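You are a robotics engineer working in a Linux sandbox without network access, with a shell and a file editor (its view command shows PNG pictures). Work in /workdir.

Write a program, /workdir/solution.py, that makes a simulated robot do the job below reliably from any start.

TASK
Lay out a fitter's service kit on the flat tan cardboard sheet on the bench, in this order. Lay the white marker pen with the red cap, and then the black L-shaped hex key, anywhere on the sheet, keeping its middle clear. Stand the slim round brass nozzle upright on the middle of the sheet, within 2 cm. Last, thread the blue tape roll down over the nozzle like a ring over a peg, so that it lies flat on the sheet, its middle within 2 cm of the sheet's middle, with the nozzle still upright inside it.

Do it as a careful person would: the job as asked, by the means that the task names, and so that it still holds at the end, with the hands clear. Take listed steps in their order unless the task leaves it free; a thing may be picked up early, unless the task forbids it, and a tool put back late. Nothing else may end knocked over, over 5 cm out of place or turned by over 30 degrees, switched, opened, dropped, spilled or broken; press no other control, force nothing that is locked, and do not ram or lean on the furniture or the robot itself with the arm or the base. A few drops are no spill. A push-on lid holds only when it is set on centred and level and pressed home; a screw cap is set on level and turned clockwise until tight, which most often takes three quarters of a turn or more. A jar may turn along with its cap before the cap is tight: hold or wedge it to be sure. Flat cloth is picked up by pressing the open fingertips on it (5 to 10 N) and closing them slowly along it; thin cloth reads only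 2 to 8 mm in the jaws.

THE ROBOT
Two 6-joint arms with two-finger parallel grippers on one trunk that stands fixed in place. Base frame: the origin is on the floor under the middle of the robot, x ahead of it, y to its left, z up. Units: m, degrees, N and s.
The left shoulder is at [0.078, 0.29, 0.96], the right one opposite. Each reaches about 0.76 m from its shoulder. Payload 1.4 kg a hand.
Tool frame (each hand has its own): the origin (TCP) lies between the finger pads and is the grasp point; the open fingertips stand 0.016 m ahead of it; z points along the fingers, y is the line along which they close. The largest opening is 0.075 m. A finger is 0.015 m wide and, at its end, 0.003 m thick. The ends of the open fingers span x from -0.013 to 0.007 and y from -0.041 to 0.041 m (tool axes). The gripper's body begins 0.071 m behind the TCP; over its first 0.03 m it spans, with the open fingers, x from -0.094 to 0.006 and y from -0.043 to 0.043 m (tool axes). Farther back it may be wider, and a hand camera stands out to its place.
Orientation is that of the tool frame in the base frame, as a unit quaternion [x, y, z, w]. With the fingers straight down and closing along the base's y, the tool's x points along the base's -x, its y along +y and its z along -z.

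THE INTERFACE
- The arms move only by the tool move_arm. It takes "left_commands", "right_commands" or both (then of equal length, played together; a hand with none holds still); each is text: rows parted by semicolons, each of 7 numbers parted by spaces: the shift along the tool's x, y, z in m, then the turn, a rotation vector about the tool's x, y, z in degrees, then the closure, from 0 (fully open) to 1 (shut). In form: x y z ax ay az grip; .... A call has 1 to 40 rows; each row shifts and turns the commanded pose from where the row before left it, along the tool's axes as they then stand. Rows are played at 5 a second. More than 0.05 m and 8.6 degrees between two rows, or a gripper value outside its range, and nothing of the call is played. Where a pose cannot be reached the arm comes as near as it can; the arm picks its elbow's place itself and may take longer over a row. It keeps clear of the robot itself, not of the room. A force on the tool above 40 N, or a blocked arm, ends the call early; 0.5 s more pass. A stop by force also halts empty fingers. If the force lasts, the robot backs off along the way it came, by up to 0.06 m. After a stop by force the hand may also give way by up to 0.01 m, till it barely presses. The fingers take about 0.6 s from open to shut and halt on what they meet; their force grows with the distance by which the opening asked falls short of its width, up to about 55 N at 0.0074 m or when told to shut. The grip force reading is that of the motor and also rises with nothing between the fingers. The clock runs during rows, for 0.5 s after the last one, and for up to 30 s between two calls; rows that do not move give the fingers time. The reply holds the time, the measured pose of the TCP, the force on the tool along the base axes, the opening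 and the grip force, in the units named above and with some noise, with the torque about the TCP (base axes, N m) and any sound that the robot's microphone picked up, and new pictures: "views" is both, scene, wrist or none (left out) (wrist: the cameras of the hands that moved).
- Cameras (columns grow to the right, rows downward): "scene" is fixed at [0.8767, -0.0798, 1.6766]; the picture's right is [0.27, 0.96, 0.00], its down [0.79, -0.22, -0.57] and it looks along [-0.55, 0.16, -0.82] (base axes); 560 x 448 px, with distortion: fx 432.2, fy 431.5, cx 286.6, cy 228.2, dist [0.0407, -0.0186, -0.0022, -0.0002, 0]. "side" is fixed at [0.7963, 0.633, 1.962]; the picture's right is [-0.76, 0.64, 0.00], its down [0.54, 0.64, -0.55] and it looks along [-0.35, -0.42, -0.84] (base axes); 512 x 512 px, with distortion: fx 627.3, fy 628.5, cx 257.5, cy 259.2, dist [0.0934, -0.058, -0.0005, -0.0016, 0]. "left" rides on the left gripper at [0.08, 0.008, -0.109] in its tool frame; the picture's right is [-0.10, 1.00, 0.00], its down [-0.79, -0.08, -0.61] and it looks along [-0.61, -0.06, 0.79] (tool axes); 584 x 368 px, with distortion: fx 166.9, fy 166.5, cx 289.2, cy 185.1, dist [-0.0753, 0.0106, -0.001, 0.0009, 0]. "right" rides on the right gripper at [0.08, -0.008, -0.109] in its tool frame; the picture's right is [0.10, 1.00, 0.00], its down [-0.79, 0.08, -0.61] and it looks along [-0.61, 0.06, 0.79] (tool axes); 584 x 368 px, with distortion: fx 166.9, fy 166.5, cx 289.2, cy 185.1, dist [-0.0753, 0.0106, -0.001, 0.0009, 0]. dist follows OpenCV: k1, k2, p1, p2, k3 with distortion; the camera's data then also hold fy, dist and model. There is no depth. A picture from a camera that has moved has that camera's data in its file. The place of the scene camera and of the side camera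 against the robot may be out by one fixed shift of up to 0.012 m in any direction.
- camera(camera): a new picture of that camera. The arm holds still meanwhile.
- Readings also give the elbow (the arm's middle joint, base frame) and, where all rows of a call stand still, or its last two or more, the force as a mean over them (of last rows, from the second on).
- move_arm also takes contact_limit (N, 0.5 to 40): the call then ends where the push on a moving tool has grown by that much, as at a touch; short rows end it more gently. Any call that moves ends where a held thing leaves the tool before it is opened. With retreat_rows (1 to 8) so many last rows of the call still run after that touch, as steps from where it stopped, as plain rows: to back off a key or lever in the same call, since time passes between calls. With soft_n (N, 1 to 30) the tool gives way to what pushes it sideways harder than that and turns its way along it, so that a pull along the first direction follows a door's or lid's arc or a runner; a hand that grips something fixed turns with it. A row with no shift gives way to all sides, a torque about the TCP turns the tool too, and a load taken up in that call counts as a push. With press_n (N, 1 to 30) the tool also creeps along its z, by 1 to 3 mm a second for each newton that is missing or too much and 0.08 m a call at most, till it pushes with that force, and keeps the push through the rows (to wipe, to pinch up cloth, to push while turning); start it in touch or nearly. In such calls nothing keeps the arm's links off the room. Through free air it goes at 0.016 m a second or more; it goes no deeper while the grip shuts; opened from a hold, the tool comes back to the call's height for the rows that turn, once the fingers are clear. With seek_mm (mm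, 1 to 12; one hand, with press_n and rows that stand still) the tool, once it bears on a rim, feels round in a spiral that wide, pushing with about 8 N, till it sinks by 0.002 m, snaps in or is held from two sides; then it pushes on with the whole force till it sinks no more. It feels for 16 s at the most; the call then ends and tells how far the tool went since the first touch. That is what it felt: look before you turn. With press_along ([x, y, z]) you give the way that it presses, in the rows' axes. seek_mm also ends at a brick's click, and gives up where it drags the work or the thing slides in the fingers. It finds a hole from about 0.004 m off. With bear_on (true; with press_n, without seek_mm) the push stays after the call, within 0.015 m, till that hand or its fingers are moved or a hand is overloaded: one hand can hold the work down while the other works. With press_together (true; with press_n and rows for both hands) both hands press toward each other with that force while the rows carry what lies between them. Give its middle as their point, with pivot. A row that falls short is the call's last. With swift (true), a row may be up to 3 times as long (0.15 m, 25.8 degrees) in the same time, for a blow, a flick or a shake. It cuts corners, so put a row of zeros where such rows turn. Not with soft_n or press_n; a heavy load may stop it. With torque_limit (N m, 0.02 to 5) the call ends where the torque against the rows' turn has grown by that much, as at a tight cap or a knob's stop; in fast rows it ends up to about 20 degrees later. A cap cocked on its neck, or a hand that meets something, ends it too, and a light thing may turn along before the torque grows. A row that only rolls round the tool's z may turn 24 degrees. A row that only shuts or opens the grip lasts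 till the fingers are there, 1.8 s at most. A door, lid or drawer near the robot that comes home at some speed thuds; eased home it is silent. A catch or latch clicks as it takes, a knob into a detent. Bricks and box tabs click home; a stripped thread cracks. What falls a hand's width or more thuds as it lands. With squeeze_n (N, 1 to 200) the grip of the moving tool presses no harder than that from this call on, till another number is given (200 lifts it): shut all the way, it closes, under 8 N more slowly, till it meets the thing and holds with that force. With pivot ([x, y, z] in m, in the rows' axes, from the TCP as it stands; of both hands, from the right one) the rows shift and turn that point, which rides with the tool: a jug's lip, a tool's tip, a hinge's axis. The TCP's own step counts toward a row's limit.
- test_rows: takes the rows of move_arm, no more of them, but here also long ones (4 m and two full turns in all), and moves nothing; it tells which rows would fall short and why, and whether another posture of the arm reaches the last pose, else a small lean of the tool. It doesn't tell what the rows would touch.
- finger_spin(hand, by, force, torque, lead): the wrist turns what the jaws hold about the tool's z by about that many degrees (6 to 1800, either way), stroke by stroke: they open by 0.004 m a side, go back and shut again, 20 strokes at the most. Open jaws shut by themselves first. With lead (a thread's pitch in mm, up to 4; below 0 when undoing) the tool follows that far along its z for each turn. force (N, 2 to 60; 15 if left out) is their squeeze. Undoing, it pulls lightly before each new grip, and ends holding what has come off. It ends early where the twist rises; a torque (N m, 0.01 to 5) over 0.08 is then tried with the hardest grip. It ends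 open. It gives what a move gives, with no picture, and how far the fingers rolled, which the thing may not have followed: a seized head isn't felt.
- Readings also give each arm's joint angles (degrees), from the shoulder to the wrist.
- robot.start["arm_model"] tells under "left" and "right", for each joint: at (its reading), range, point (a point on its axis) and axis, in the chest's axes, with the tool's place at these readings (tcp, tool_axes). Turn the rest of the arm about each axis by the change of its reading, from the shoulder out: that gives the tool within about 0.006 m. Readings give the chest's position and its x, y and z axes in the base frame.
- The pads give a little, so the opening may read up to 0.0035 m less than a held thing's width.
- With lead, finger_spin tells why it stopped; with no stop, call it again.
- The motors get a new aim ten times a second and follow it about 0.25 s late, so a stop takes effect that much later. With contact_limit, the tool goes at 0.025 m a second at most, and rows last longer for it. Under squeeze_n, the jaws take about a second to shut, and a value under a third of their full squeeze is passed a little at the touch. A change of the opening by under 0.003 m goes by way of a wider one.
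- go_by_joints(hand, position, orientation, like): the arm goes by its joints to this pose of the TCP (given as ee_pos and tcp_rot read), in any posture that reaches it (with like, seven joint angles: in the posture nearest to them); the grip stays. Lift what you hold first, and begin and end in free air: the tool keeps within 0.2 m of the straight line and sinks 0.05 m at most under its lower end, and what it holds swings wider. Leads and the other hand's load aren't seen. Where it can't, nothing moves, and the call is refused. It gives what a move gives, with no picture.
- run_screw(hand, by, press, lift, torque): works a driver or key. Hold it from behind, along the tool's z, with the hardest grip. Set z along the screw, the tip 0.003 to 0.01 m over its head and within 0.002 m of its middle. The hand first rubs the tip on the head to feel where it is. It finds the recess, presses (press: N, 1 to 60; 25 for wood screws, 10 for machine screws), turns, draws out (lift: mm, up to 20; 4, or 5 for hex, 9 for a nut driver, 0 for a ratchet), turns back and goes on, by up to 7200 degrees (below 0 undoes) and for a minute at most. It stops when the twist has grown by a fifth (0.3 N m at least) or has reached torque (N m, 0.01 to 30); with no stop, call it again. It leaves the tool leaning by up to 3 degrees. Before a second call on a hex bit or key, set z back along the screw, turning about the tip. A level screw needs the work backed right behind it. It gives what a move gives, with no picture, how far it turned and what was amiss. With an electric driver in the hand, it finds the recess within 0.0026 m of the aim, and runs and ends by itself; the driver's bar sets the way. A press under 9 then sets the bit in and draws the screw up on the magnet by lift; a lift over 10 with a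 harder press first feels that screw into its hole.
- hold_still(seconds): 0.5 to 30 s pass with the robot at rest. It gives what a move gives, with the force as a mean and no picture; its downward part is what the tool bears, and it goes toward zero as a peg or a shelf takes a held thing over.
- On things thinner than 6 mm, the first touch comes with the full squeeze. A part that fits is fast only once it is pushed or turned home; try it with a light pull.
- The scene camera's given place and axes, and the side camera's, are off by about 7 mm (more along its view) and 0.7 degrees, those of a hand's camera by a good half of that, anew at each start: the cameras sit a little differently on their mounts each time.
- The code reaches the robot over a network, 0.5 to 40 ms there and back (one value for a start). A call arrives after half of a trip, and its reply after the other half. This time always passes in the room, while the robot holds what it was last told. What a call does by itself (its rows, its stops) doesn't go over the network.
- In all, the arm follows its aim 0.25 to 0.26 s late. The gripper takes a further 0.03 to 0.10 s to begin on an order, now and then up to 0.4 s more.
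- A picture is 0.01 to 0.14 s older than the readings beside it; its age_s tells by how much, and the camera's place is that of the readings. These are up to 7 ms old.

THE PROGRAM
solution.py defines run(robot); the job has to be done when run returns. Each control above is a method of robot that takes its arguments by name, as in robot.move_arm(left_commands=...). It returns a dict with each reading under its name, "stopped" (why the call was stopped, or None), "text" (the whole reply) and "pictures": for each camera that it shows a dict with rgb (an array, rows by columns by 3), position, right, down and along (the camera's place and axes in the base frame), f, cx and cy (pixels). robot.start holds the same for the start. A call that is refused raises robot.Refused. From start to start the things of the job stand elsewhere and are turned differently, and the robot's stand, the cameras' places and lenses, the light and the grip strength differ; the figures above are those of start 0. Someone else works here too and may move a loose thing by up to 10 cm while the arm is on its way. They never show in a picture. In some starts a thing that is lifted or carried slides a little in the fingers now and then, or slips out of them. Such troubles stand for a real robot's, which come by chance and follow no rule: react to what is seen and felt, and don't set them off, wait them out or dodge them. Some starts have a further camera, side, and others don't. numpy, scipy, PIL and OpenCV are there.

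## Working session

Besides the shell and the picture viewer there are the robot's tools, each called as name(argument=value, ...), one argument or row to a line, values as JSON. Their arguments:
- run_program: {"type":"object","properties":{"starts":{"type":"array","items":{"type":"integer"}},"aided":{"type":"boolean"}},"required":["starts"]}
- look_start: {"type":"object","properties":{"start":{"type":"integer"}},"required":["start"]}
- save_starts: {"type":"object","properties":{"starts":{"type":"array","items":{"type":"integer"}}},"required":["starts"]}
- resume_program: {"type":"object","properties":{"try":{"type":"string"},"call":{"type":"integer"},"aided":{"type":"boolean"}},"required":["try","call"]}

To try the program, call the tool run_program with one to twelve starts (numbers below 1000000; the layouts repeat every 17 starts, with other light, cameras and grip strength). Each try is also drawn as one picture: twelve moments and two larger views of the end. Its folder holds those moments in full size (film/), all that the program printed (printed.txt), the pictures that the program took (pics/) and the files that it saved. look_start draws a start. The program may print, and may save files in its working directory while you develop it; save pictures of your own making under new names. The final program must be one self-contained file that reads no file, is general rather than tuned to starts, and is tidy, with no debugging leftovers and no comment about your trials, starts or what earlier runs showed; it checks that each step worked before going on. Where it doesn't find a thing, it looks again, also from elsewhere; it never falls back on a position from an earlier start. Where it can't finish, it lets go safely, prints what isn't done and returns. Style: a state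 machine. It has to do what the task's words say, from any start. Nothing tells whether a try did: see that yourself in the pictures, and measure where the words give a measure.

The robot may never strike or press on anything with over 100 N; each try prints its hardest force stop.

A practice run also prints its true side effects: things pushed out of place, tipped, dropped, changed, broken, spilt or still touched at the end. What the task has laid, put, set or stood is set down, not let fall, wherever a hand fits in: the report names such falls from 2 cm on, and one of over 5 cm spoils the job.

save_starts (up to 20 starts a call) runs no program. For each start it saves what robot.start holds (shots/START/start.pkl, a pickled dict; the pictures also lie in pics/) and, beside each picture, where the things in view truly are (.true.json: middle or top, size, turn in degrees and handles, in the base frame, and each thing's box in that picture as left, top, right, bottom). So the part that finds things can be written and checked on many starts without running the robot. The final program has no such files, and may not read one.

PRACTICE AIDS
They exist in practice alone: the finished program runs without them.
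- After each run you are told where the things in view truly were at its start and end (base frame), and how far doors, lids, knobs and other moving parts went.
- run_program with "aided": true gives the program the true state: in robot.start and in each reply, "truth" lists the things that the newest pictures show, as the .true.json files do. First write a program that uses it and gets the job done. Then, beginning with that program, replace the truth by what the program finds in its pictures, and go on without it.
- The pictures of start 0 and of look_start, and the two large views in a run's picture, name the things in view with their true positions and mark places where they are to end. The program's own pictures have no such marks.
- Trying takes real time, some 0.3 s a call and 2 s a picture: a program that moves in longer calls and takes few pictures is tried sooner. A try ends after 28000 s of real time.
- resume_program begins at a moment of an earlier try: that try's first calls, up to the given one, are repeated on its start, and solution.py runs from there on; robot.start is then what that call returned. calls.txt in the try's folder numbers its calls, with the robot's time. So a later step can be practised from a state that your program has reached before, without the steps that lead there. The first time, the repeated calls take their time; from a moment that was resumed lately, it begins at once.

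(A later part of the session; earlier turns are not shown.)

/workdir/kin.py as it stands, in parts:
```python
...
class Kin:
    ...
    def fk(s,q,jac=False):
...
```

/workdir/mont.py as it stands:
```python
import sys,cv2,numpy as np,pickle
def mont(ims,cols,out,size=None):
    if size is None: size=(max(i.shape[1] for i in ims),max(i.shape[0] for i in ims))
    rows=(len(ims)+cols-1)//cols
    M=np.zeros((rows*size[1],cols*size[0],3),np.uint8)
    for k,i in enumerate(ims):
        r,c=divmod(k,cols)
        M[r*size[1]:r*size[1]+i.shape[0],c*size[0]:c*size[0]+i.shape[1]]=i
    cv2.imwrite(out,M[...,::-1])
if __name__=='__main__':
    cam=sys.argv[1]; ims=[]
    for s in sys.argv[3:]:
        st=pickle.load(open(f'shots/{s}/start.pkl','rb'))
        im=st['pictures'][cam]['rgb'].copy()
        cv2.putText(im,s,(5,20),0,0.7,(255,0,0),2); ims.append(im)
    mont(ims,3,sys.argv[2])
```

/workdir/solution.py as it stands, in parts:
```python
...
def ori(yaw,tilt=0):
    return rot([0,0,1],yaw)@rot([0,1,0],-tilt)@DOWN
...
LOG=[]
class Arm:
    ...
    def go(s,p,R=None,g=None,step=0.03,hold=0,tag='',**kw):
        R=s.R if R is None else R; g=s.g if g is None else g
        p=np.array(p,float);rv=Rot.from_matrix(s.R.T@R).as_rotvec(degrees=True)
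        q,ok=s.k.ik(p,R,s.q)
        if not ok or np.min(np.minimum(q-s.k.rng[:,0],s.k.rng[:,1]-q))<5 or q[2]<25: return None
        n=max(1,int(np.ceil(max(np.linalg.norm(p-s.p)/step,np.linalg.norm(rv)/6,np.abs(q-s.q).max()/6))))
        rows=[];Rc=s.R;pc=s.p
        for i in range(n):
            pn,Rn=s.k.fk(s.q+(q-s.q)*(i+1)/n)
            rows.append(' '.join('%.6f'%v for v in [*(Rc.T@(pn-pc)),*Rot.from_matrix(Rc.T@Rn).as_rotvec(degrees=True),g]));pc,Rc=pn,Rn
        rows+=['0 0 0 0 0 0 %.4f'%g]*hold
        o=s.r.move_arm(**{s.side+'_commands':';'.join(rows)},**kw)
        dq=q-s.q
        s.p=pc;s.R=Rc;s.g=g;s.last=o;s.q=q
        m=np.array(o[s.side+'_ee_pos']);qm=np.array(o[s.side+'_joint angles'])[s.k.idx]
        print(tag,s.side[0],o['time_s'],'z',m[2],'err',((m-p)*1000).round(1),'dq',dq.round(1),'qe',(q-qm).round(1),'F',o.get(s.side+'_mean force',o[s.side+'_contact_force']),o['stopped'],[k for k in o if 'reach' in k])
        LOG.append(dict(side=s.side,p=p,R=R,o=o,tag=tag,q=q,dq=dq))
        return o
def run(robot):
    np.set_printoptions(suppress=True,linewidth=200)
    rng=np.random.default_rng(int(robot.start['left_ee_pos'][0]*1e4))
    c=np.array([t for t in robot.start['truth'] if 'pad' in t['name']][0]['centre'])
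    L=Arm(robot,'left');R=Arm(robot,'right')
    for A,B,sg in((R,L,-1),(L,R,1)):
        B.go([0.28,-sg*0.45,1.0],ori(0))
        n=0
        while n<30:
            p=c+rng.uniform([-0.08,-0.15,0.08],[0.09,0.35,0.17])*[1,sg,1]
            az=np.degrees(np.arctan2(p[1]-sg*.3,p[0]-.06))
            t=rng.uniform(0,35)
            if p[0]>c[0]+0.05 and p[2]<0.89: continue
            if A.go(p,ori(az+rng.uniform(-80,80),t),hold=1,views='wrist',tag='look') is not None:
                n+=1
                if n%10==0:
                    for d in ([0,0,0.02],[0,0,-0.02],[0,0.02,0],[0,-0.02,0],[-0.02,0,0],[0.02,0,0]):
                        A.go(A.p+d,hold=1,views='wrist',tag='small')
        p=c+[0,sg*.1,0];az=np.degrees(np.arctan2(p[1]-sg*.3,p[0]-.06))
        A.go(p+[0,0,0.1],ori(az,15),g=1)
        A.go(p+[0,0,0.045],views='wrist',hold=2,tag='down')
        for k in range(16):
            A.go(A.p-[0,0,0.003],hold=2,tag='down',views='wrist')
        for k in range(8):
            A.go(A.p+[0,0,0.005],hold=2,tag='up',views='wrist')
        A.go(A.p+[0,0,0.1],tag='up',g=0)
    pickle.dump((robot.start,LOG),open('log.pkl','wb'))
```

```bash
cd /workdir && cat > cal.py <<'E'
import pickle,cv2,sys,numpy as np
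from kin import *
from scipy.optimize import least_squares
from scipy.ndimage import map_coordinates
np.set_printoptions(suppress=True,linewidth=200)
class View:
    def __init__(s,p):
        s.rgb=p['rgb'];s.p=np.array(p['position'],float)
        s.R=Rot.from_matrix(np.array([p['right'],p['down'],p['along']]).T).as_matrix()
        s.K=np.array([[p['f'],0,p['cx']],[0,p.get('fy',p['f']),p['cy']],[0,0,1]]);s.d=np.array(p.get('dist',np.zeros(5)),float)
    def rays(s,uv):
        n=cv2.undistortPointsIter(np.asarray(uv,float).reshape(-1,1,2),s.K,s.d,None,None,(3,40,1e-6)).reshape(-1,2)
        r=np.c_[n,np.ones(len(n))];return r/np.linalg.norm(r,axis=1)[:,None]
    def proj(s,P):
        c=(np.atleast_2d(P)-s.p)@s.R
        return cv2.projectPoints(c,np.zeros(3),np.zeros(3),s.K,s.d)[0].reshape(-1,2)
    def plane(s,uv,z):
        r=s.rays(uv)@s.R.T;t=(z-s.p[2])/np.minimum(r[:,2],-1e-3);return s.p+r*t[:,None]
def sheet_edges(v,c):
    f=v.rgb.astype(np.float32);t=f[...,0]-f[...,2]
    m=((t>18)&(f[...,0]>120)).astype(np.uint8);m=cv2.morphologyEx(m,cv2.MORPH_OPEN,np.ones((3,3)))
    n,lab,st,_=cv2.connectedComponentsWithStats(m);best=(0,0)
    for i in range(1,n):
        if st[i,4]<300:continue
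        yy,xx=np.nonzero(lab==i);P=v.plane(np.c_[xx,yy][::10],0.763)
        sc=((abs(P[:,0]-c[0])<.085)&(abs(P[:,1]-c[1])<.16)).sum()
        if sc>len(P)*.5: m[lab==i]=2
    m=(m==2).astype(np.uint8)
    cs,_=cv2.findContours(m,cv2.RETR_EXTERNAL,cv2.CHAIN_APPROX_NONE)
    if not cs:return np.zeros((0,2))
    pts=np.vstack([k[:,0] for k in cs]).astype(float)
    b=cv2.GaussianBlur(m.astype(np.float32),(0,0),2);gy,gx=np.gradient(b)
    nn=-np.c_[gx[pts[:,1].astype(int),pts[:,0].astype(int)],gy[pts[:,1].astype(int),pts[:,0].astype(int)]];nn/=np.linalg.norm(nn,axis=1)[:,None]+1e-9
    o=np.linspace(-4,4,17)+.5;S=pts[:,None]+nn[:,None]*o[None,:,None]
    T=map_coordinates(t,[S[...,1],S[...,0]],order=1,cval=np.nan);B=map_coordinates(f[...,1],[S[...,1],S[...,0]],order=1)
    a=T[:,:2].mean(1);z=T[:,-2:].mean(1)
    ok=np.isfinite(T).all(1)&(a-z>40)&(B.min(1)>130)&(z<0)
    fr=np.clip((T-z[:,None])/(a-z+1e-9)[:,None],0,1).sum(1)*.5+o[0]-.25
    return (pts+nn*fr[:,None])[ok]
def resid(p,R,rays,c,asg=None):
    C=np.array([[-.085,-.16,0],[.085,-.16,0],[.085,.16,0],[-.085,.16,0]])+[c[0],c[1],0.7625]-p
    N=np.cross(C,np.roll(C,-1,0));N/=np.linalg.norm(N,axis=1)[:,None]
    D=(rays@R.T)@N.T
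    if asg is None: asg=D.argmax(1)
    return D[np.arange(len(D)),asg]*167,asg
if __name__=='__main__':
  for run in sys.argv[1:]:
    s,L=pickle.load(open(f'runs/{run}/log.pkl','rb'));out=[]
    for l in L:
        o=l['o'];a=l['side']
        if not o.get('pictures'):continue
        c=[t for t in o['truth']+s['truth'] if 'pad' in t['name']][0]['centre']
        v=View(o['pictures'][a]);e=sheet_edges(v,c)
        if len(e)<100:continue
        rays=v.rays(e);tcp=np.array(o[a+'_ee_pos'])
        def pose(x):
            D=Rot.from_rotvec(x[3:]).as_matrix();return tcp+x[:3]+D@(v.p-tcp),D@v.R
        x=np.zeros(6)
        for fs in (8,4,2,1,.5,.5):
            asg=resid(*pose(x),rays,c)[1]
            r=least_squares(lambda x:np.r_[resid(*pose(x),rays,c,asg)[0],x[:3]*10,x[3:]*2],x,loss='cauchy',f_scale=fs);x=r.x
        cnt=np.bincount(asg[abs(r.fun[:-6])<1],minlength=4)
        k=abs(r.fun[:-6])<1
        out.append(dict(side=a,tag=l['tag'],x=x,cnt=cnt,uv=e[k],rays=rays[k],asg=asg[k],c=c,vp=v.p,vR=v.R,K=v.K,d=v.d,tcp=tcp,rot=o[a+'_tcp_rot'],q=np.array(o[a+'_joint angles'])[[0,1,3,4,5,6]],qc=l['q'],dq=l['dq'],med=np.median(abs(r.fun[:-6])),F=o[a+'_contact_force']))
    s.pop('pictures');pickle.dump((s,out),open(f'v/cal_{run}.pkl','wb'))
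E
python3 cal.py 003_start7 003_start11 003_start12 003_start1; python3 -c "
from cal import *
for r in (7,11,12,1):
  s,O=pickle.load(open(f'v/cal_003_start{r}.pkl','rb'))
  for a in ('right','left'):
    X=np.array([np.r_[o['x'][:3]*1000,np.degrees(o['x'][3:])] for o in O if o['side']==a and o['cnt'].min()>10 and o['tag']=='look'])
    print(r,a,len(X),X.mean(0).round(1),X.std(0).round(1))
s,O=pickle.load(open('v/cal_003_start7.pkl','rb'))
for o in O[:24]: print(o['tag'],(o['x'][:3]*1000).round(1),np.degrees(o['x'][3:]).round(1),o['cnt'],round(o['med'],2),o['q'].round(0),np.sign(o['dq'].round(0)))
"
```

```text
7 right 20 [-6.6  2.6 12.3  1.4 -1.3  0.4] [2.5 3.7 0.7 0.2 0.6 0.2]
7 left 14 [-1.1 -4.5  9.  -1.4 -3.8 -1.8] [1.2 2.7 3.1 1.1 1.  0.2]
11 right 16 [-2.6 -2.2  4.7  0.3 -2.   1.6] [3.9 2.4 0.8 0.4 0.5 0.2]
11 left 14 [-3.5 -4.8  5.  -0.8 -2.3  0.2] [1.2 1.4 1.3 0.4 0.5 0.1]
12 right 18 [-0.4 -1.9 -6.3 -1.2  1.3 -2.5] [3.2 4.3 1.5 0.6 0.7 0.2]
12 left 17 [-0.5  1.1  4.5  1.2 -1.2 -0.2] [ 3.2  5.3 11.1  1.2  1.7  0.5]
1 right 10 [-3.1  5.8  6.4  4.2 -1.8  1.1] [3.3 1.8 3.3 0.6 1.9 0.5]
1 left 19 [-1.2 10.6 -1.9  1.6  3.1  1.4] [2.2 5.3 3.  1.  0.4 0.1]
look [-6.3  1.5 12.7] [ 1.4 -1.2  0.1] [105 114  31 163] 0.07 [ 30.  36.  84.  47.  87. -14.] [ 1.  1. -1. -1. -1. -1.]
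look [-6.7  0.8 12.5] [ 1.5 -1.6  0.4] [160 105  67 101] 0.06 [ 28.  42.  76.  57.  82. -59.] [-1.  1. -1.  1. -1. -1.]
look [-4.1  7.  11.9] [ 1.7 -0.8  0.2] [ 86 202  88  98] 0.04 [ 30.  40.  67.  64. 107.  59.] [ 1. -1. -1.  1.  1.  1.]
look [-7.5  0.  12.4] [ 1.5 -0.4  0.2] [ 22 231  76 146] 0.07 [47. 50. 60. 53. 91.  1.] [ 1.  1. -1. -1. -1. -1.]
look [-5.1  5.9 11.2] [ 0.9 -2.3  0.1] [87 67 82 98] 0.05 [  4.  51.  60.  66.  89. -20.] [-1.  0.  0.  1. -1. -1.]
look [-10.1   4.7  11.8] [ 1.5 -0.4  0.5] [115 174  77 175] 0.05 [ 41.  38.  74.  44. 103.  26.] [ 1. -1.  1. -1.  1.  1.]
look [-4.1 -6.9 11.3] [ 1.4 -1.7  0.1] [122 150  58 104] 0.06 [ 18.  54.  40.  81.  62. -82.] [ 1.  1. -1.  1. -1. -1.]
look [-2.4  4.8 12.3] [ 1.6 -1.2  0.2] [ 79 111  76 206] 0.09 [ 22.  20. 106.  41.  96.  21.] [ 1. -1.  1. -1. -1. -1.]
small [-1.8  5.5 11.5] [ 1.6 -1.2  0.2] [ 79 114  71 196] 0.09 [ 22.  18. 104.  45.  96.  21.] [ 0. -1. -1.  1.  0.  0.]
small [-3.4  4.5 12.9] [ 1.6 -1.4  0.3] [ 80 117  75 204] 0.07 [ 22.  18. 106.  41.  96.  21.] [ 0.  1.  1. -1.  0.  0.]
small [-3.9  5.4 13.9] [ 1.6 -1.2  0.3] [ 78 112  69 205] 0.07 [ 25.  20. 105.  42.  96.  24.] [ 1.  1. -1.  1.  1.  1.]
small [-3.6  6.2 13.3] [ 1.6 -1.3  0.5] [ 79 109  74 203] 0.07 [ 22.  20. 106.  41.  96.  21.] [-1. -1.  1. -1. -1. -1.]
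small [-1.7  5.2 12.6] [ 1.7 -1.1  0.3] [ 70 100  68 193] 0.09 [ 23.  16. 111.  40.  96.  22.] [ 1. -1.  1. -1.  0.  1.]
small [-3.   6.3 12.6] [ 1.6 -1.1  0.5] [ 79 112  74 201] 0.1 [ 22.  18. 107.  40.  96.  21.] [-1.  1. -1.  1.  0. -1.]
look [6.8 7.3 6.5] [ 1.1 -1.5  0.4] [ 84 114   0   0] 0.04 [-1. 36. 79. 59. 97. 48.] [-1.  1. -1.  1.  1.  1.]
look [-9.8  1.7 12.7] [ 1.4 -1.2  0.4] [ 77 170 100  95] 0.07 [30. 42. 67. 46. 92.  5.] [ 1.  1. -1. -1. -1. -1.]
look [-4.4  5.1 12.7] [ 1.7 -0.8  0.2] [ 89 110  63 202] 0.06 [33. 31. 80. 58. 96. 27.] [ 1. -1.  1.  1.  1.  1.]
look [-8.4 -2.7 11.2] [ 1.1 -1.7  0.3] [  0 149  84 149] 0.07 [ 35.  44.  69.  43.  70. -38.] [ 1.  1. -1. -1. -1. -1.]
look [-1.6  7.2 11.2] [ 1.6 -1.5  0.7] [ 78 130  78 193] 0.06 [ 12.  11. 103.  50.  95.  18.] [-1. -1.  1.  1.  1.  1.]
look [-9.5 -2.7 13.9] [ 1.3 -0.9  0.4] [ 11 225  73 139] 0.07 [ 40.  25. 100.  22.  83. -11.] [ 1.  1. -1. -1. -1. -1.]
look [-6.6  3.7 11. ] [ 1.  -2.4  0.5] [75 72 36 75] 0.08 [  9.   3. 126.  22.  72. -30.] [-1. -1.  1.  1. -1. -1.]
look [-6.6 -5.1 12.6] [ 1.3 -1.8  0.2] [  0 159  75 166] 0.04 [ 28.  41.  79.  43.  65. -55.] [ 1.  1. -1.  1. -1. -1.]
look [-5.8 -3.7 12.8] [ 1.5 -1.4  0.3] [165 151  67 141] 0.06 [ 24.  41.  76.  52.  68. -59.] [-1. -1. -1.  1.  1. -1.]
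look [ 0.2  9.6 12.9] [ 1.  -0.4  0.1] [ 94 181   0  34] 0.04 [ 19.  47.  50.  77. 101.  63.] [-1.  1. -1.  1.  1.  1.]
```

```bash
cd /workdir && cat > cal2.py <<'E'
from cal import *
def feats(k,q):
    p,R,J=k.fk(q,True)
    # gravity torque proxy
    P,A=k.P,k.A
    coms=[(1,(P[1]+P[2])/2,1.3),(2,(P[2]+P[3])/2,1.0),(3,(P[3]+P[4])/2,0.45),(4,(P[4]+P[5])/2,.4),(5,P[5]+R[:,2]*.04,.7)]
    g=np.array([sum(np.cross(c-P[j],[0,0,-9.81*m])@A[j] for i,c,m in coms if i>=j) for j in range(6)])
    return J,R,g
def fit(s,O,a,use):
    k=Kin(s,a);V=[o for o in O if o['side']==a and np.sort(o['cnt'])[1]>25 and o['tag'] in('look','small') and o['med']<.2 and abs(o['x'][:3]).max()<.025]
    F=[feats(k,o['q']) for o in V]
    sg=np.zeros(6)
    for o in O:
        if o['side']==a:
            sg=np.clip(sg+o['dq']/1.0,-1,1);o['sg']=sg
    sd=np.r_[[.03]*6,[.004]*3,[.007]*3,[.003*use[0]+1e-9]*6,[.003*use[1]+1e-9]*6,[.005*use[2]+1e-9]*6]
    def err(x,o,f):
        J,R,g=f;e=J@(x[:6]+x[12:18]*g+x[18:24]*o['sg'])
        e=e+np.r_[x[24:27]+np.cross(x[27:30],o['tcp']-k.pt[0]),x[27:30]]
        return e
    def res(y,split=False):
        x=y*sd;out=[]
        for o,f in zip(V,F):
            e=err(x,o,f);R=f[1];D=Rot.from_rotvec(e[3:]).as_matrix()
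            p=o['tcp']+e[:3]+D@(o['vp']-o['tcp']+R@x[6:9]);Rc=D@Rot.from_rotvec(R@x[9:12]).as_matrix()@o['vR']
            if split:
                D2=Rot.from_rotvec(o['x'][3:]).as_matrix();p2=o['tcp']+o['x'][:3]+D2@(o['vp']-o['tcp'])
                if o['cnt'].min()>15: out.append(np.r_[(p2-p)*1000,Rot.from_matrix(D2@o['vR']@Rc.T).as_rotvec(degrees=True)])
            else: out.append(resid(p,Rc,o['rays'][::10],o['c'],o['asg'][::10])[0]/.5)
        return np.array(out) if split else np.r_[np.concatenate(out),y]
    r=least_squares(res,np.zeros(30),loss='soft_l1',f_scale=2);x=r.x*sd
    print(a[0],use,len(V),'px',(np.sqrt(np.mean(r.fun[:-30]**2))*.5).round(2),'pose',np.sqrt((res(r.x,True)**2).mean(0)).round(2),'| q',np.degrees(x[:6]).round(1),'cam',(x[6:9]*1000).round(1),np.degrees(x[9:12]).round(1))
    if sum(use)>1:print('     g',np.degrees(x[12:18]).round(2),'b',np.degrees(x[18:24]).round(2),'base',(x[24:27]*1000).round(1),np.degrees(x[27:]).round(1))
for r in (7,11,12,1):
  s,O=pickle.load(open(f'v/cal_003_start{r}.pkl','rb'));print(r)
  for a in ('right','left'):
    for use in ((0,0,0),(1,1,0)): fit(s,O,a,use)
E
python3 cal2.py
```

```text
7
r (0, 0, 0) 43 px 1.02 pose [3.17 3.49 3.82 0.57 0.9  0.24] | q [ 0.3  0.9 -1.  -0.3 -0.7  0.4] cam [  4.2   2.4 -17.3] [ 0.  -0.8 -0.1]
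r (1, 1, 0) 43 px 0.79 pose [2.09 1.71 2.03 0.33 0.36 0.14] | q [-0.1 -2.7  0.1 -1.2 -1.1 -0.4] cam [  1.8   5.7 -10.7] [ 0.4 -0.5  0.2]
     g [0.   0.16 0.19 0.24 1.96 0.  ] b [-0.07 -0.02 -0.03 -0.05 -0.16  0.  ] base [-0. -0.  0.] [ 0. -0. -0.]
l (0, 0, 0) 33 px 1.07 pose [7.86 2.29 3.18 0.57 1.66 0.16] | q [ 0.7 -0.4  0.6 -2.6 -1.1 -0.1] cam [  1.8   6.4 -10.1] [ 0.3 -0.1  0.9]
l (1, 1, 0) 33 px 0.52 pose [2.94 1.74 1.49 0.28 0.5  0.24] | q [ 0.2 -6.5  4.3 -3.9 -1.8 -1.6] cam [ 0.4 -0.7  0. ] [-0.5 -0.1  0.2]
     g [-0.    0.33 -0.16  0.69  2.28 -0.  ] b [-0.12  0.   -0.03 -0.04 -0.29 -0.05] base [-0. -0. -0.] [ 0.  0. -0.]
11
r (0, 0, 0) 43 px 0.59 pose [5.08 2.15 2.38 0.22 1.12 0.18] | q [ 0.   0.4 -0.4 -0.6 -0.6 -1.7] cam [ 5.3 -2.6 -7.9] [ 0.2 -0.3 -0. ]
r (1, 1, 0) 43 px 0.28 pose [3.1  1.12 1.57 0.13 0.63 0.18] | q [ 0.  -2.3  1.1 -1.6 -0.7 -1.7] cam [ 3.5 -2.2 -6. ] [ 0.4 -0.  -0.1]
     g [-0.    0.15  0.02  0.07  0.64  0.  ] b [-0.15 -0.04 -0.01  0.01 -0.04 -0.01] base [-0. -0. -0.] [0. 0. 0.]
l (0, 0, 0) 33 px 0.72 pose [4.96 1.89 1.94 0.31 1.15 0.15] | q [ 0.1  0.6 -0.9 -0.5 -0.6  0.3] cam [ 1.3 -5.1 -5.7] [-0.7 -0.4  0.1]
l (1, 1, 0) 33 px 0.37 pose [2.27 1.05 0.84 0.14 0.52 0.11] | q [ 0.1 -3.4  1.4 -1.3 -0.8  0.3] cam [-0.  -4.4  1.1] [-0.9 -0.2 -0. ]
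     g [ 0.    0.18 -0.02  0.26  2.45 -0.  ] b [-0.12 -0.02 -0.04 -0.03 -0.12 -0.04] base [ 0.  0. -0.] [ 0.  0. -0.]
12
r (0, 0, 0) 46 px 1.01 pose [4.05 4.73 5.97 0.41 1.45 0.35] | q [-0.6  2.6 -1.4  1.6  0.7  2.1] cam [-5.8  3.3 -7. ] [ 0.3  0.4 -0.1]
r (1, 1, 0) 46 px 0.88 pose [4.37 5.28 5.73 0.5  1.48 0.35] | q [-0.4  3.8 -2.9  2.1  1.   2.6] cam [-3.8  1.9 -8. ] [ 0.1  0.2 -0.4]
     g [ 0.   -0.06  0.13 -0.21 -1.02  0.  ] b [-0.17 -0.05 -0.02 -0.04 -0.01  0.03] base [ 0.  0. -0.] [ 0. -0.  0.]
l (0, 0, 0) 40 px 0.69 pose [3.5  3.42 2.17 0.09 0.85 0.17] | q [ 0.1  1.8 -1.5  0.5  1.2 -0.4] cam [  1.8   0.  -15. ] [-0.1 -0.1  0. ]
l (1, 1, 0) 40 px 0.46 pose [3.66 2.47 2.5  0.11 0.9  0.14] | q [ 0.2  1.2 -0.8  0.6  1.2 -0.3] cam [  1.4  -0.  -14.2] [-0.1  0.   0. ]
     g [-0.    0.05 -0.16  0.13 -0.77 -0.  ] b [-0.2  -0.04 -0.05 -0.06 -0.04 -0.06] base [ 0.  0. -0.] [0. 0. 0.]
1
r (0, 0, 0) 33 px 1.47 pose [3.93 6.23 2.72 1.02 1.17 0.27] | q [-0.  -0.2 -0.5 -0.7 -3.7  4.5] cam [  0.8 -10.6   0. ] [-0.  -1.  -4.4]
r (1, 1, 0) 33 px 0.98 pose [3.47 4.15 1.92 0.34 0.7  0.27] | q [-0.3 -8.8  5.4 -3.  -3.7  0.4] cam [-1.1 -0.3 14.4] [ 0.4 -0.7 -1. ]
     g [ 0.    0.4  -0.3   1.73  6.45 -0.  ] b [-0.05 -0.    0.03  0.04  0.2   0.19] base [-0. -0. -0.] [ 0. -0.  0.]
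l (0, 0, 0) 39 px 1.38 pose [1.59 5.61 4.85 0.37 0.63 0.33] | q [-1.7  2.9 -2.4  3.4 -0.4  0.6] cam [ -1.3   0.3 -10.3] [-0.2  0.2  0.6]
l (1, 1, 0) 39 px 0.9 pose [3.68 6.45 7.66 0.59 1.46 0.5 ] | q [-1.3  6.5 -3.1  3.4  0.2  1. ] cam [ -0.8   2.2 -23.2] [0.3 0.8 0.4]
     g [ 0.   -0.15 -0.05 -1.48 -7.11  0.  ] b [-0.22 -0.09 -0.12 -0.19 -0.07 -0.07] base [-0. -0. -0.] [-0.  0.  0.]
```

```bash
cd /workdir && cat > cal3.py <<'E'
from cal import *
rows=[]
for r in (7,11,12,1):
  s,O=pickle.load(open(f'v/cal_003_start{r}.pkl','rb'))
  for a in ('right','left'):
    k=Kin(s,a);V=[o for o in O if o['side']==a and o['cnt'].min()>25 and o['med']<.15 and abs(o['x'][:3]).max()<.03]
    D=np.array([np.degrees(np.linalg.solve(k.fk(o['q'],True)[2],o['x'])) for o in V]);Q=np.array([o['q'] for o in V])
    row=[]
    for j in range(6):
        im=np.full((130,240,3),255,np.uint8);cv2.line(im,(0,65),(240,65),(200,200,200));cv2.rectangle(im,(0,0),(239,129),0)
        lo,hi=[(-10,60),(0,80),(20,130),(10,90),(50,130),(-100,100)][j]
        for q,d in zip(Q[:,j],D[:,j]): cv2.circle(im,(int((q-lo)/(hi-lo)*240),int(65-d*11)),2,(0,0,200),-1)
        row.append(im)
    rows.append(np.hstack(row))
cv2.imwrite('v/a.png',np.vstack(rows))
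E
python3 cal3.py
```

```text
(no output)
```

View /workdir/v/a.png

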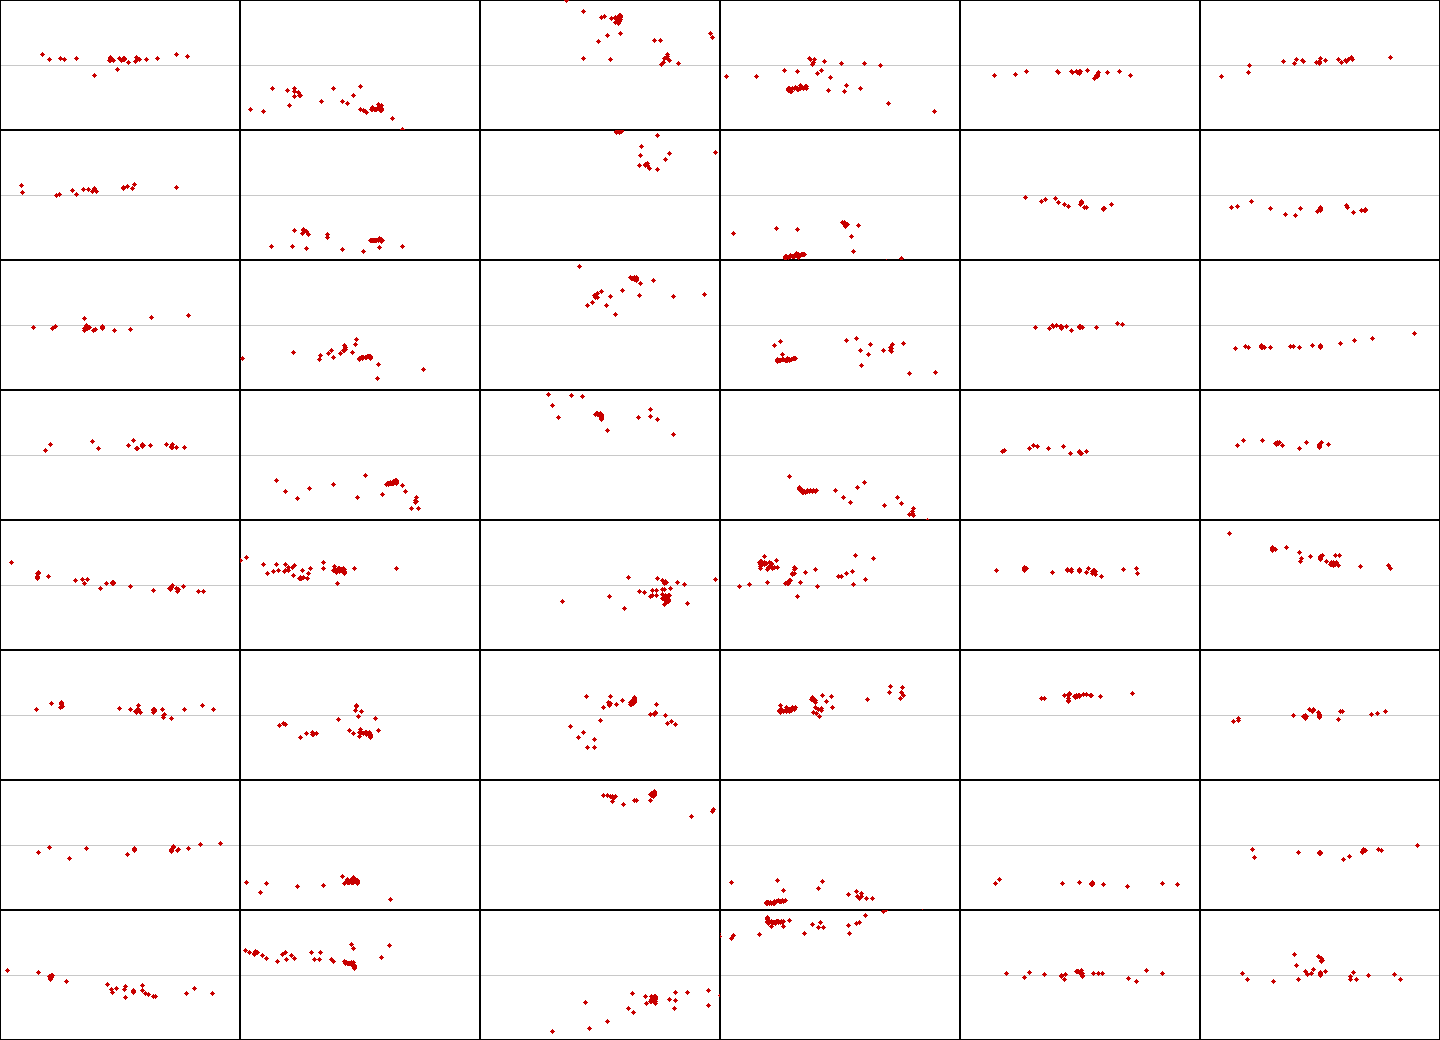

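```bash
cd /workdir && cat > cal2.py <<'E'
from cal import *
def skew(v):return np.array([[0,-v[2],v[1]],[v[2],0,-v[0]],[-v[1],v[0],0]])
def blocks(k,o):
    q=o['q'];p,R,J=k.fk(q,True);P,A=k.P,k.A
    coms=[(1,(P[1]+P[2])/2,1.3),(2,(P[2]+P[3])/2,1.0),(3,(P[3]+P[4])/2,0.45),(4,(P[4]+P[5])/2,.4),(5,P[5]+R[:,2]*.04,.7)]
    g=np.array([sum(np.cross(c-P[j],[0,0,-9.81*m])@A[j] for i,c,m in coms if i>=j) for j in range(6)])
    Z=np.zeros((3,3));I=np.eye(3)
    B={}
    B['off']=J*.06
    B['cam']=np.block([[R*.004,skew(o['vp']-p)@R*.007],[Z,R*.007]])
    B['tool']=np.block([[R*.01,Z],[Z,R*.05]])
    B['base']=np.block([[I*.005,skew(P[0]-p)*.02],[Z,I*.02]])
    B['grav']=J*g*.01
    B['back']=J*o['sg']*.003
    B['gain']=J*np.radians(q-[20,45,70,50,90,0])*.03
    B['quad']=J*np.radians(q-[20,45,70,50,90,0])**2*.03
    B['len']=np.array([np.r_[(P[i+1]-P[i])*.02,0,0,0] for i in range(5)]).T
    return B
def prep(s,O,a):
    k=Kin(s,a);sg=np.zeros(6);out=[]
    for o in O:
        if o['side']!=a:continue
        sg=np.clip(sg+o['dq']/1.0,-1,1);o['sg']=sg
        if not(o['cnt'].min()>15 and o['tag'] in('look','small') and o['med']<.15 and abs(o['x'][:3]).max()<.025):continue
        def f(x):
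            D=Rot.from_rotvec(x[3:]).as_matrix();return resid(o['tcp']+x[:3]+D@(o['vp']-o['tcp']),D@o['vR'],o['rays'],o['c'],o['asg'])[0]
        f0=f(o['x']);Jm=np.array([(f(o['x']+e*1e-5)-f0)/1e-5 for e in np.eye(6)]).T
        W=np.linalg.cholesky(Jm.T@Jm/len(f0)).T
        out.append((W,o['x'],blocks(k,o)))
    return out
D=[]
for r in (7,11,12,1):
  s,O=pickle.load(open(f'v/cal_003_start{r}.pkl','rb'))
  for a in ('right','left'):D.append(prep(s,O,a))
def fit(d,use):
    Bs=[np.hstack([B[u] for u in use]) for W,x,B in d]
    A=np.vstack([W@b for (W,x,B),b in zip(d,Bs)])/.05;y=np.concatenate([W@x for W,x,B in d])/.05
    t=np.linalg.solve(A.T@A+np.eye(A.shape[1]),A.T@y)
    E=np.array([x-b@t for (W,x,B),b in zip(d,Bs)])
    return np.sqrt(((A@t-y)**2).sum()/len(d))*.05,t,np.sqrt((E**2).mean(0))*np.r_[[1000]*3,[57.3]*3]
if __name__=='__main__':
  for use in ('off cam','off cam back','off cam back tool','off cam back base','off cam back grav','off cam back gain','off cam back len','off cam back gain quad','off cam back gain grav','off cam back tool grav','off cam back base grav','off cam back base tool','off cam back base gain','off cam back base tool grav','off cam back base tool grav gain quad len'):
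    R=[fit(d,use.split()) for d in D]
    print(use.ljust(42),np.array([r[0] for r in R]).round(2),np.mean([r[2] for r in R],0).round(2))
E
python3 cal2.py
```

```text
off cam                                    [0.66 1.11 0.57 0.62 0.86 0.7  1.12 1.25] [3.15 2.77 2.59 0.43 1.12 0.29]
off cam back                               [0.56 0.9  0.39 0.47 0.7  0.5  0.96 1.03] [2.87 2.42 2.48 0.4  1.01 0.28]
off cam back tool                          [0.56 0.9  0.39 0.47 0.7  0.5  0.96 1.03] [2.87 2.42 2.48 0.4  1.01 0.28]
off cam back base                          [0.31 0.21 0.22 0.25 0.31 0.26 0.26 0.25] [1.24 1.7  1.77 0.29 0.5  0.13]
off cam back grav                          [0.33 0.45 0.25 0.3  0.63 0.46 0.61 0.91] [1.96 2.22 2.24 0.3  0.76 0.24]
off cam back gain                          [0.27 0.35 0.27 0.29 0.5  0.41 0.44 0.72] [1.67 1.51 1.64 0.22 0.63 0.3 ]
off cam back len                           [0.24 0.34 0.29 0.28 0.63 0.39 0.51 0.8 ] [1.67 2.31 2.5  0.35 0.71 0.24]
off cam back gain quad                     [0.24 0.31 0.24 0.27 0.45 0.34 0.29 0.61] [1.55 1.38 1.67 0.23 0.59 0.27]
off cam back gain grav                     [0.26 0.35 0.25 0.28 0.46 0.4  0.33 0.63] [1.59 1.51 1.73 0.23 0.64 0.27]
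off cam back tool grav                     [0.33 0.45 0.25 0.3  0.62 0.46 0.61 0.91] [1.96 2.22 2.25 0.3  0.76 0.24]
off cam back base grav                     [0.27 0.16 0.19 0.23 0.24 0.24 0.21 0.2 ] [1.05 1.14 1.27 0.18 0.36 0.1 ]
off cam back base tool                     [0.31 0.21 0.22 0.25 0.31 0.26 0.26 0.25] [1.24 1.7  1.77 0.29 0.5  0.13]
off cam back base gain                     [0.24 0.16 0.18 0.22 0.24 0.24 0.21 0.2 ] [0.94 1.11 1.17 0.16 0.32 0.12]
off cam back base tool grav                [0.27 0.16 0.19 0.23 0.24 0.24 0.21 0.2 ] [1.05 1.14 1.27 0.18 0.36 0.1 ]
off cam back base tool grav gain quad len  [0.19 0.13 0.15 0.2  0.18 0.17 0.13 0.15] [0.74 0.83 0.95 0.13 0.27 0.09]
```

```bash
cd /workdir && python3 -c "
from cal2 import *
for use in ('off cam back base','off cam back base grav'):
  for d in D:
    e,t,_=fit(d,use.split())
    print('q',np.degrees(t[:6]*.06).round(1),'cam',(t[6:9]*4).round(1),np.degrees(t[9:12]*.007).round(1),'b',np.degrees(t[12:18]*.003).round(2),'base',(t[18:21]*5).round(1),np.degrees(t[21:24]*.02).round(1),np.degrees(t[24:]*.01).round(2))
"
```

```text
q [-0.2  1.9 -1.1 -1.6 -1.1 -0. ] cam [  0.9   3.4 -16.8] [ 0.1 -0.2 -0.2] b [-0.11 -0.03 -0.01 -0.02 -0.08 -0.02] base [-7.9 -1.8  3.9] [-0.  -0.4 -0. ] []
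q [-0.6  0.6 -0.4 -4.  -1.9 -2.3] cam [-2.  -0.7 -8. ] [-0.3  0.5  0.1] b [-0.19  0.02  0.    0.02 -0.03 -0.04] base [-17.9  -1.1   3.3] [ 0.6 -0.3  0.1] []
q [-0.3  1.7 -0.5 -1.6 -0.6 -2.1] cam [ 4.2 -2.6 -7.7] [ 0.1 -0.1  0.1] b [-0.15 -0.01 -0.   -0.   -0.02  0.  ] base [-6.9  2.4  2.6] [-0.1 -0.9 -0. ] []
q [-0.3  0.8 -0.7 -1.9 -0.7 -0.1] cam [ 0.1 -2.6 -5.1] [-0.3 -0.1 -0.1] b [-0.15 -0.03 -0.04 -0.02 -0.06 -0.06] base [-10.2  -0.7   3.4] [ 0.6 -0.3  0. ] []
q [0.4 1.4 0.4 1.4 1.1 3. ] cam [0.5 2.4 1.1] [-0.2  0.2 -0.1] b [-0.15 -0.03 -0.02 -0.02 -0.07 -0.  ] base [ 9.7 -1.   2.1] [-0.2 -1.1  0. ] []
q [ 0.4  1.5  0.7 -1.1  1.   0.1] cam [  3.2   0.6 -12.3] [-0.  -0.5  0. ] b [-0.16 -0.04 -0.02  0.01 -0.11 -0.07] base [ 3.6 -1.7  6.8] [ 0.5 -0.7 -0. ] []
q [-0.9  1.2 -1.2 -2.9 -3.7 -1.1] cam [-4.4 -1.9 -4.6] [-0.3  0.1  0.1] b [-0.13 -0.01 -0.06 -0.06  0.04  0.  ] base [-18.3  -2.8   1.4] [-0.4 -0.5 -0.1] []
q [ 0.   1.4  0.6  2.8 -0.1  1.6] cam [ 1.6  0.8 -7.1] [-0.2 -0.1  0.1] b [-0.15 -0.04 -0.02 -0.01 -0.02  0.  ] base [17.2  1.7  3.8] [ 0.1 -0.6 -0. ] []
q [-0.1 -1.6  0.3 -1.2 -1.1 -0. ] cam [ -0.1   4.3 -17.2] [ 0.2  0.1 -0.2] b [-0.1  -0.03 -0.02 -0.03 -0.08 -0.01] base [-3.3 -1.7 -4.5] [-0.1  0.  -0. ] [ 0.    0.13 -0.04 -0.01 -0.33 -0.  ]
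q [-0.5 -2.   0.6 -4.  -1.9 -2.4] cam [-1.5 -1.1 -5.3] [-0.4  0.3  0. ] b [-0.18 -0.01 -0.    0.   -0.06 -0.05] base [-14.2  -1.6   1.7] [ 0.5 -0.   0.1] [ 0.    0.13 -0.    0.41  0.77  0.  ]
q [-0.3 -1.1  0.5 -1.6 -0.7 -2. ] cam [ 4.3 -2.8 -5.2] [ 0.1 -0.2  0.1] b [-0.15 -0.02  0.    0.01 -0.02 -0.01] base [-3.7  2.8  0.7] [-0.3 -0.4 -0. ] [0.   0.11 0.   0.23 0.96 0.  ]
q [-0.2 -1.   0.5 -1.7 -0.7 -0. ] cam [ 0.3 -3.  -0.8] [-0.4 -0.1 -0. ] b [-0.15 -0.04 -0.03 -0.02 -0.11 -0.06] base [-8.1 -0.6  1.5] [ 0.4 -0.3  0. ] [ 0.    0.08 -0.15  0.66  0.99  0.  ]
q [ 0.4 -1.5  0.9  1.6  1.1  3. ] cam [1.5 2.6 3.2] [-0.  -0.2 -0.1] b [-0.15 -0.05 -0.02 -0.02 -0.08 -0.01] base [13.3 -0.2 -0.5] [-0.3 -0.5  0. ] [0.   0.12 0.05 0.28 0.8  0.  ]
q [ 0.5 -0.1  0.4 -1.4  1.   0.2] cam [  2.1   0.4 -11.9] [-0.1 -0.3  0. ] b [-0.15 -0.06 -0.02 -0.   -0.1  -0.06] base [ 5.2 -1.7  5.5] [ 0.4 -0.7 -0.1] [ 0.    0.07  0.26 -0.29  0.26 -0.  ]
q [-0.7 -1.3 -0.1 -3.1 -3.7 -0.9] cam [-4.2 -1.3 -0.5] [-0.1 -0.   0. ] b [-0.12 -0.02 -0.05 -0.07  0.05  0.03] base [-14.9  -3.2   0.7] [-0.3 -0.2 -0.1] [ 0.    0.11 -0.02  0.58  1.34 -0.  ]
q [ 0.1 -0.5  1.3  3.  -0.1  1.6] cam [ 2.1  0.9 -4.1] [-0.3 -0.2  0. ] b [-0.14 -0.05 -0.02 -0.01 -0.06 -0.03] base [19.6  1.4  1.7] [ 0.1 -0.5 -0. ] [ 0.    0.08 -0.02  0.44  0.61 -0.  ]
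```

```bash
cd /workdir && python3 -c "
from cal import *
for r in (7,11,12,1):
  s,L=pickle.load(open(f'runs/003_start{r}/log.pkl','rb'))
  for a in ('right','left'):
    V=[l for l in L if l['side']==a and l['tag'] in('look','small')]
    qe=np.array([l['q']-np.array(l['o'][a+'_joint angles'])[[0,1,3,4,5,6]] for l in V]);dq=np.array([l['dq'] for l in V])
    for nm,lo,hi in(('s',1.5,6),('b',12,200)):
      P=[qe[(dq[:,j]>lo)&(dq[:,j]<hi),j] for j in range(6)];N=[qe[(-dq[:,j]>lo)&(-dq[:,j]<hi),j] for j in range(6)]
      print(r,a[0],nm,'band',np.array([(p.mean()-n.mean())/2 for p,n in zip(P,N)]).round(2),'bias',np.array([(p.mean()+n.mean())/2 for p,n in zip(P,N)]).round(2),'sd',np.array([(p.std()+n.std())/2 for p,n in zip(P,N)]).round(2))
" 2>/dev/null
```

```text
7 r s band [0.18 0.75 0.46 0.31 0.41 0.28] bias [-0.   -0.1   0.07 -0.18 -0.13 -0.11] sd [0.06 0.18 0.07 0.1  0.09 0.01]
7 r b band [0.1  0.63 0.33 0.29 0.37 0.33] bias [-0.06  0.06  0.04 -0.08 -0.05 -0.08] sd [0.07 0.26 0.38 0.22 0.07 0.15]
7 l s band [0.19 0.75 0.41 0.28 0.36 0.31] bias [ 0.06  0.12 -0.22  0.12 -0.01  0.02] sd [0.07 0.2  0.13 0.13 0.02 0.11]
7 l b band [0.11 0.68 0.38 0.25 0.35 0.31] bias [ 0.01  0.12 -0.21  0.07 -0.04  0.07] sd [0.12 0.21 0.41 0.29 0.15 0.14]
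11 r s band [0.23 0.73 0.46 0.32 0.35 0.22] bias [-0.   -0.18  0.38 -0.3  -0.12  0.08] sd [0.08 0.23 0.43 0.29 0.04 0.08]
11 r b band [0.16 0.75 0.45 0.22 0.37 0.3 ] bias [ 0.04 -0.12  0.17 -0.3  -0.11 -0.05] sd [0.14 0.21 0.3  0.15 0.14 0.19]
11 l s band [0.23 0.74 0.5  0.23 0.38 0.19] bias [-0.15  0.17 -0.63  0.4  -0.04 -0.13] sd [0.09 0.21 0.36 0.23 0.08 0.16]
11 l b band [0.15 0.75 0.42 0.24 0.35 0.26] bias [-0.11  0.24 -0.51  0.14 -0.08 -0.04] sd [0.12 0.23 0.46 0.27 0.12 0.13]
12 r s band [0.22 0.69 0.49 0.33 0.25 0.29] bias [-0.06 -0.03 -0.07 -0.1   0.03  0.04] sd [0.11 0.19 0.29 0.3  0.04 0.11]
12 r b band [0.15 0.63 0.51 0.44 0.32 0.35] bias [-0.05 -0.08 -0.02 -0.1  -0.03 -0.08] sd [0.11 0.18 0.34 0.27 0.11 0.13]
12 l s band [0.19 0.82 0.37 0.12 0.32 0.29] bias [-0.02  0.04 -0.51  0.28  0.09 -0.03] sd [0.11 0.21 0.39 0.27 0.07 0.17]
12 l b band [0.1  0.68 0.62 0.36 0.33 0.33] bias [ 0.02  0.16 -0.38  0.27  0.14  0.18] sd [0.14 0.2  0.35 0.27 0.17 0.15]
1 r s band [0.21 0.84 0.46 0.25  nan 0.37] bias [ 0.   -0.1  -0.29  0.17   nan -0.03] sd [0.11 0.24 0.32 0.22  nan 0.1 ]
1 r b band [0.15 0.67 0.44 0.26 0.36 0.35] bias [ 0.01  0.06 -0.28  0.17 -0.14 -0.01] sd [0.09 0.21 0.45 0.3  0.15 0.14]
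1 l s band [0.19 0.64 0.42 0.26 0.31 0.2 ] bias [ 0.07  0.07 -0.27  0.08 -0.05  0.09] sd [0.11 0.23 0.35 0.3  0.11 0.09]
1 l b band [0.19 0.62 0.33 0.31 0.26 0.25] bias [ 0.02 -0.03 -0.12 -0.15  0.08  0.02] sd [0.12 0.25 0.47 0.2  0.19 0.16]
```

```bash
cd /workdir && python3 - <<'E'
s=open('solution.py').read()
s=s[:s.index('def run(robot)')].replace("        print(tag,","        if o['stopped'] or [k for k in o if 'reach' in k]:print(tag,")
open('explore_base.py','w').write(s)
s+='''
def run(robot):
    T={t['name'].split()[-1]:t for t in robot.start['truth']}
    L=Arm(robot,'left');R=Arm(robot,'right')
    R.go([0.36,-0.07,0.87],ori(0),views='wrist')
    for p,y in(([0.36,0.12,0.86],0),([0.34,0.12,0.86],-20)):
        L.go(p,ori(y),views='wrist',tag='grip')
    R.go([0.36,-0.07,0.87],ori(90),views='wrist');L.go([0.34,0.2,0.86],ori(-20),views='wrist',tag='grip')
    R.go([0.38,-0.07,0.87],ori(0));R.go([0.38,-0.09,0.87],ori(-70));L.go([0.34,0.17,0.86],ori(-20),views='wrist',tag='grip')
    R.go([0.33,-0.2,0.95],ori(0));L.go([0.33,0.2,0.95],ori(0))
    for A,sg,ns in((R,-1,('key','nozzle')),(L,1,('pen','tape'))):
        for n in ns:
            c=np.array(T[n]['centre']);top=T[n]['foot_top_z'][1]
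            for yaw,t,d in((0,10,0.0),(0,30,0.03),(50,10,0.03),(-50,10,0.03)):
                A.go([c[0]+d*np.cos(np.radians(yaw)),c[1]+d*np.sin(np.radians(yaw)),max(top+0.04,0.84 if sg<0 else 0.82)],ori(yaw,t),views='wrist',tag=n,hold=1)
            A.go([c[0],c[1],0.88],ori(0,10))
        for g in (0.3,0.6,0.8,1,0):A.go(A.p,g=g,hold=4,views='wrist',tag='g')
    pickle.dump((robot.start,LOG),open('log.pkl','wb'))
'''
open('solution.py','w').write(s)
E
```

```text
(no output)
```

run_program(
  starts=[1],
  aided=true,
)

```text
start 1: the program ran to its end; ended at 89 s after 40 calls; force stops 0; side effects: none; picture: runs/004_start1/film.png
truly, at the start (base frame, m): marker pen middle [0.388, 0.386, 0.769], turned 12.0 degrees; corrugated layer pad middle [0.42, 0.0, 0.761], turned 0.0 degrees; hex key middle [0.46, -0.319, 0.762], turned 19.0 degrees; brass nozzle middle [0.478, -0.229, 0.785], turned -24.0 degrees; masking tape middle [0.367, 0.243, 0.772], turned 82.0 degrees; brass fitting middle [0.609, 0.136, 0.807], turned -139.0 degrees; brass fitting middle [0.61, 0.172, 0.807], turned -26.0 degrees; brass fitting middle [0.61, 0.278, 0.807], turned 157.0 degrees; brass fitting middle [0.647, 0.136, 0.807], turned 159.0 degrees; brass fitting middle [0.646, 0.173, 0.807], turned -150.0 degrees; brass fitting middle [0.609, 0.314, 0.807], turned -80.0 degrees; brass fitting middle [0.646, 0.277, 0.807], turned 28.0 degrees; brass fitting middle [0.61, 0.351, 0.807], turned 157.0 degrees; brass fitting middle [0.683, 0.136, 0.807], turned -142.0 degrees; brass fitting middle [0.683, 0.172, 0.807], turned 160.0 degrees; brass fitting middle [0.646, 0.314, 0.807], turned 85.0 degrees
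truly, at the end (base frame, m): marker pen middle [0.388, 0.386, 0.769], turned 12.0 degrees; corrugated layer pad middle [0.42, 0.0, 0.761], turned 0.0 degrees; hex key middle [0.46, -0.319, 0.762], turned 19.0 degrees; brass nozzle middle [0.478, -0.229, 0.785], turned -24.0 degrees; masking tape middle [0.367, 0.243, 0.772], turned 82.0 degrees; bench carton front flap middle [0.554, -0.425, 0.84], turned to 258.0 degrees (shut 0.0, open 240.0); brass fitting middle [0.61, 0.278, 0.807], turned 157.0 degrees; brass fitting middle [0.609, 0.314, 0.807], turned -80.0 degrees; brass fitting middle [0.61, 0.172, 0.807], turned -26.0 degrees; brass fitting middle [0.61, 0.351, 0.807], turned 157.0 degrees; brass fitting middle [0.609, 0.136, 0.807], turned -139.0 degrees; brass fitting middle [0.609, 0.388, 0.807], turned 160.0 degrees; brass fitting middle [0.646, 0.277, 0.807], turned 28.0 degrees; brass fitting middle [0.646, 0.314, 0.807], turned 85.0 degrees; brass fitting middle [0.646, 0.173, 0.807], turned -150.0 degrees; brass fitting middle [0.647, 0.351, 0.807], turned 36.0 degrees
truly, parts that move: bench carton front flap turns from 0 (shut) to 240 (open) degrees: 258 at the start, 258 to 258 on the way, 258 at the end; bench carton left flap turns from 0 (shut) to 240 (open) degrees: 255 at the start, 255 to 255 on the way, 255 at the end
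 r 7.0 z 0.8679 err [-5.9 -9.6 -2.1] dq [  8.6  -1.7   2.7  -1.   -0.  -81.4] qe [  3.6  -1.2   1.4  -0.6  -0.1 -31.8] F [3.0, 1.2, 0.4] None ['right hand out of reach, approached as far as the arm can']
 r 14.5 z 0.868 err [-19.1 -10.7  -2. ] dq [ -5.6 -12.1  19.1  -7.1  -0.   64.4] qe [ -0.6   6.7 -10.2   2.7  -0.  -20.7] F [2.6, 2.1, 0.1] None ['right hand out of reach, approached as far as the arm can']
```

```bash
cd /workdir && python3 -c "
import pickle,cv2
from mont import *
s,L=pickle.load(open('runs/004_start1/log.pkl','rb'))
for l in L:
    for x in l['o']['text'].split('\n'):
        if 'reach' in x: print(x)
ims=[l['o']['pictures']['left']['rgb'][60:368,0:292] for l in L if l['tag']=='grip']
mont([cv2.resize(i,None,fx=2,fy=2,interpolation=cv2.INTER_CUBIC) for i in ims],2,'v/a.png')
ims=[l['o']['pictures'][l['side']]['rgb'][60:220,190:390] for l in L if l['tag'] in('key','nozzle','pen','tape')]
mont([cv2.resize(i,None,fx=2,fy=2,interpolation=cv2.INTER_CUBIC) for i in ims],4,'v/b.png')
"
```

```text
right hand out of reach, approached as far as the arm can: row 11 (row 11: the arm would meet the other arm; short by 0.001 m and 6.0 degrees)
right hand out of reach, approached as far as the arm can: row 11 (row 11: joint 6 at its end (1 is at the shoulder); short by 0.003 m and 6.0 degrees)
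```

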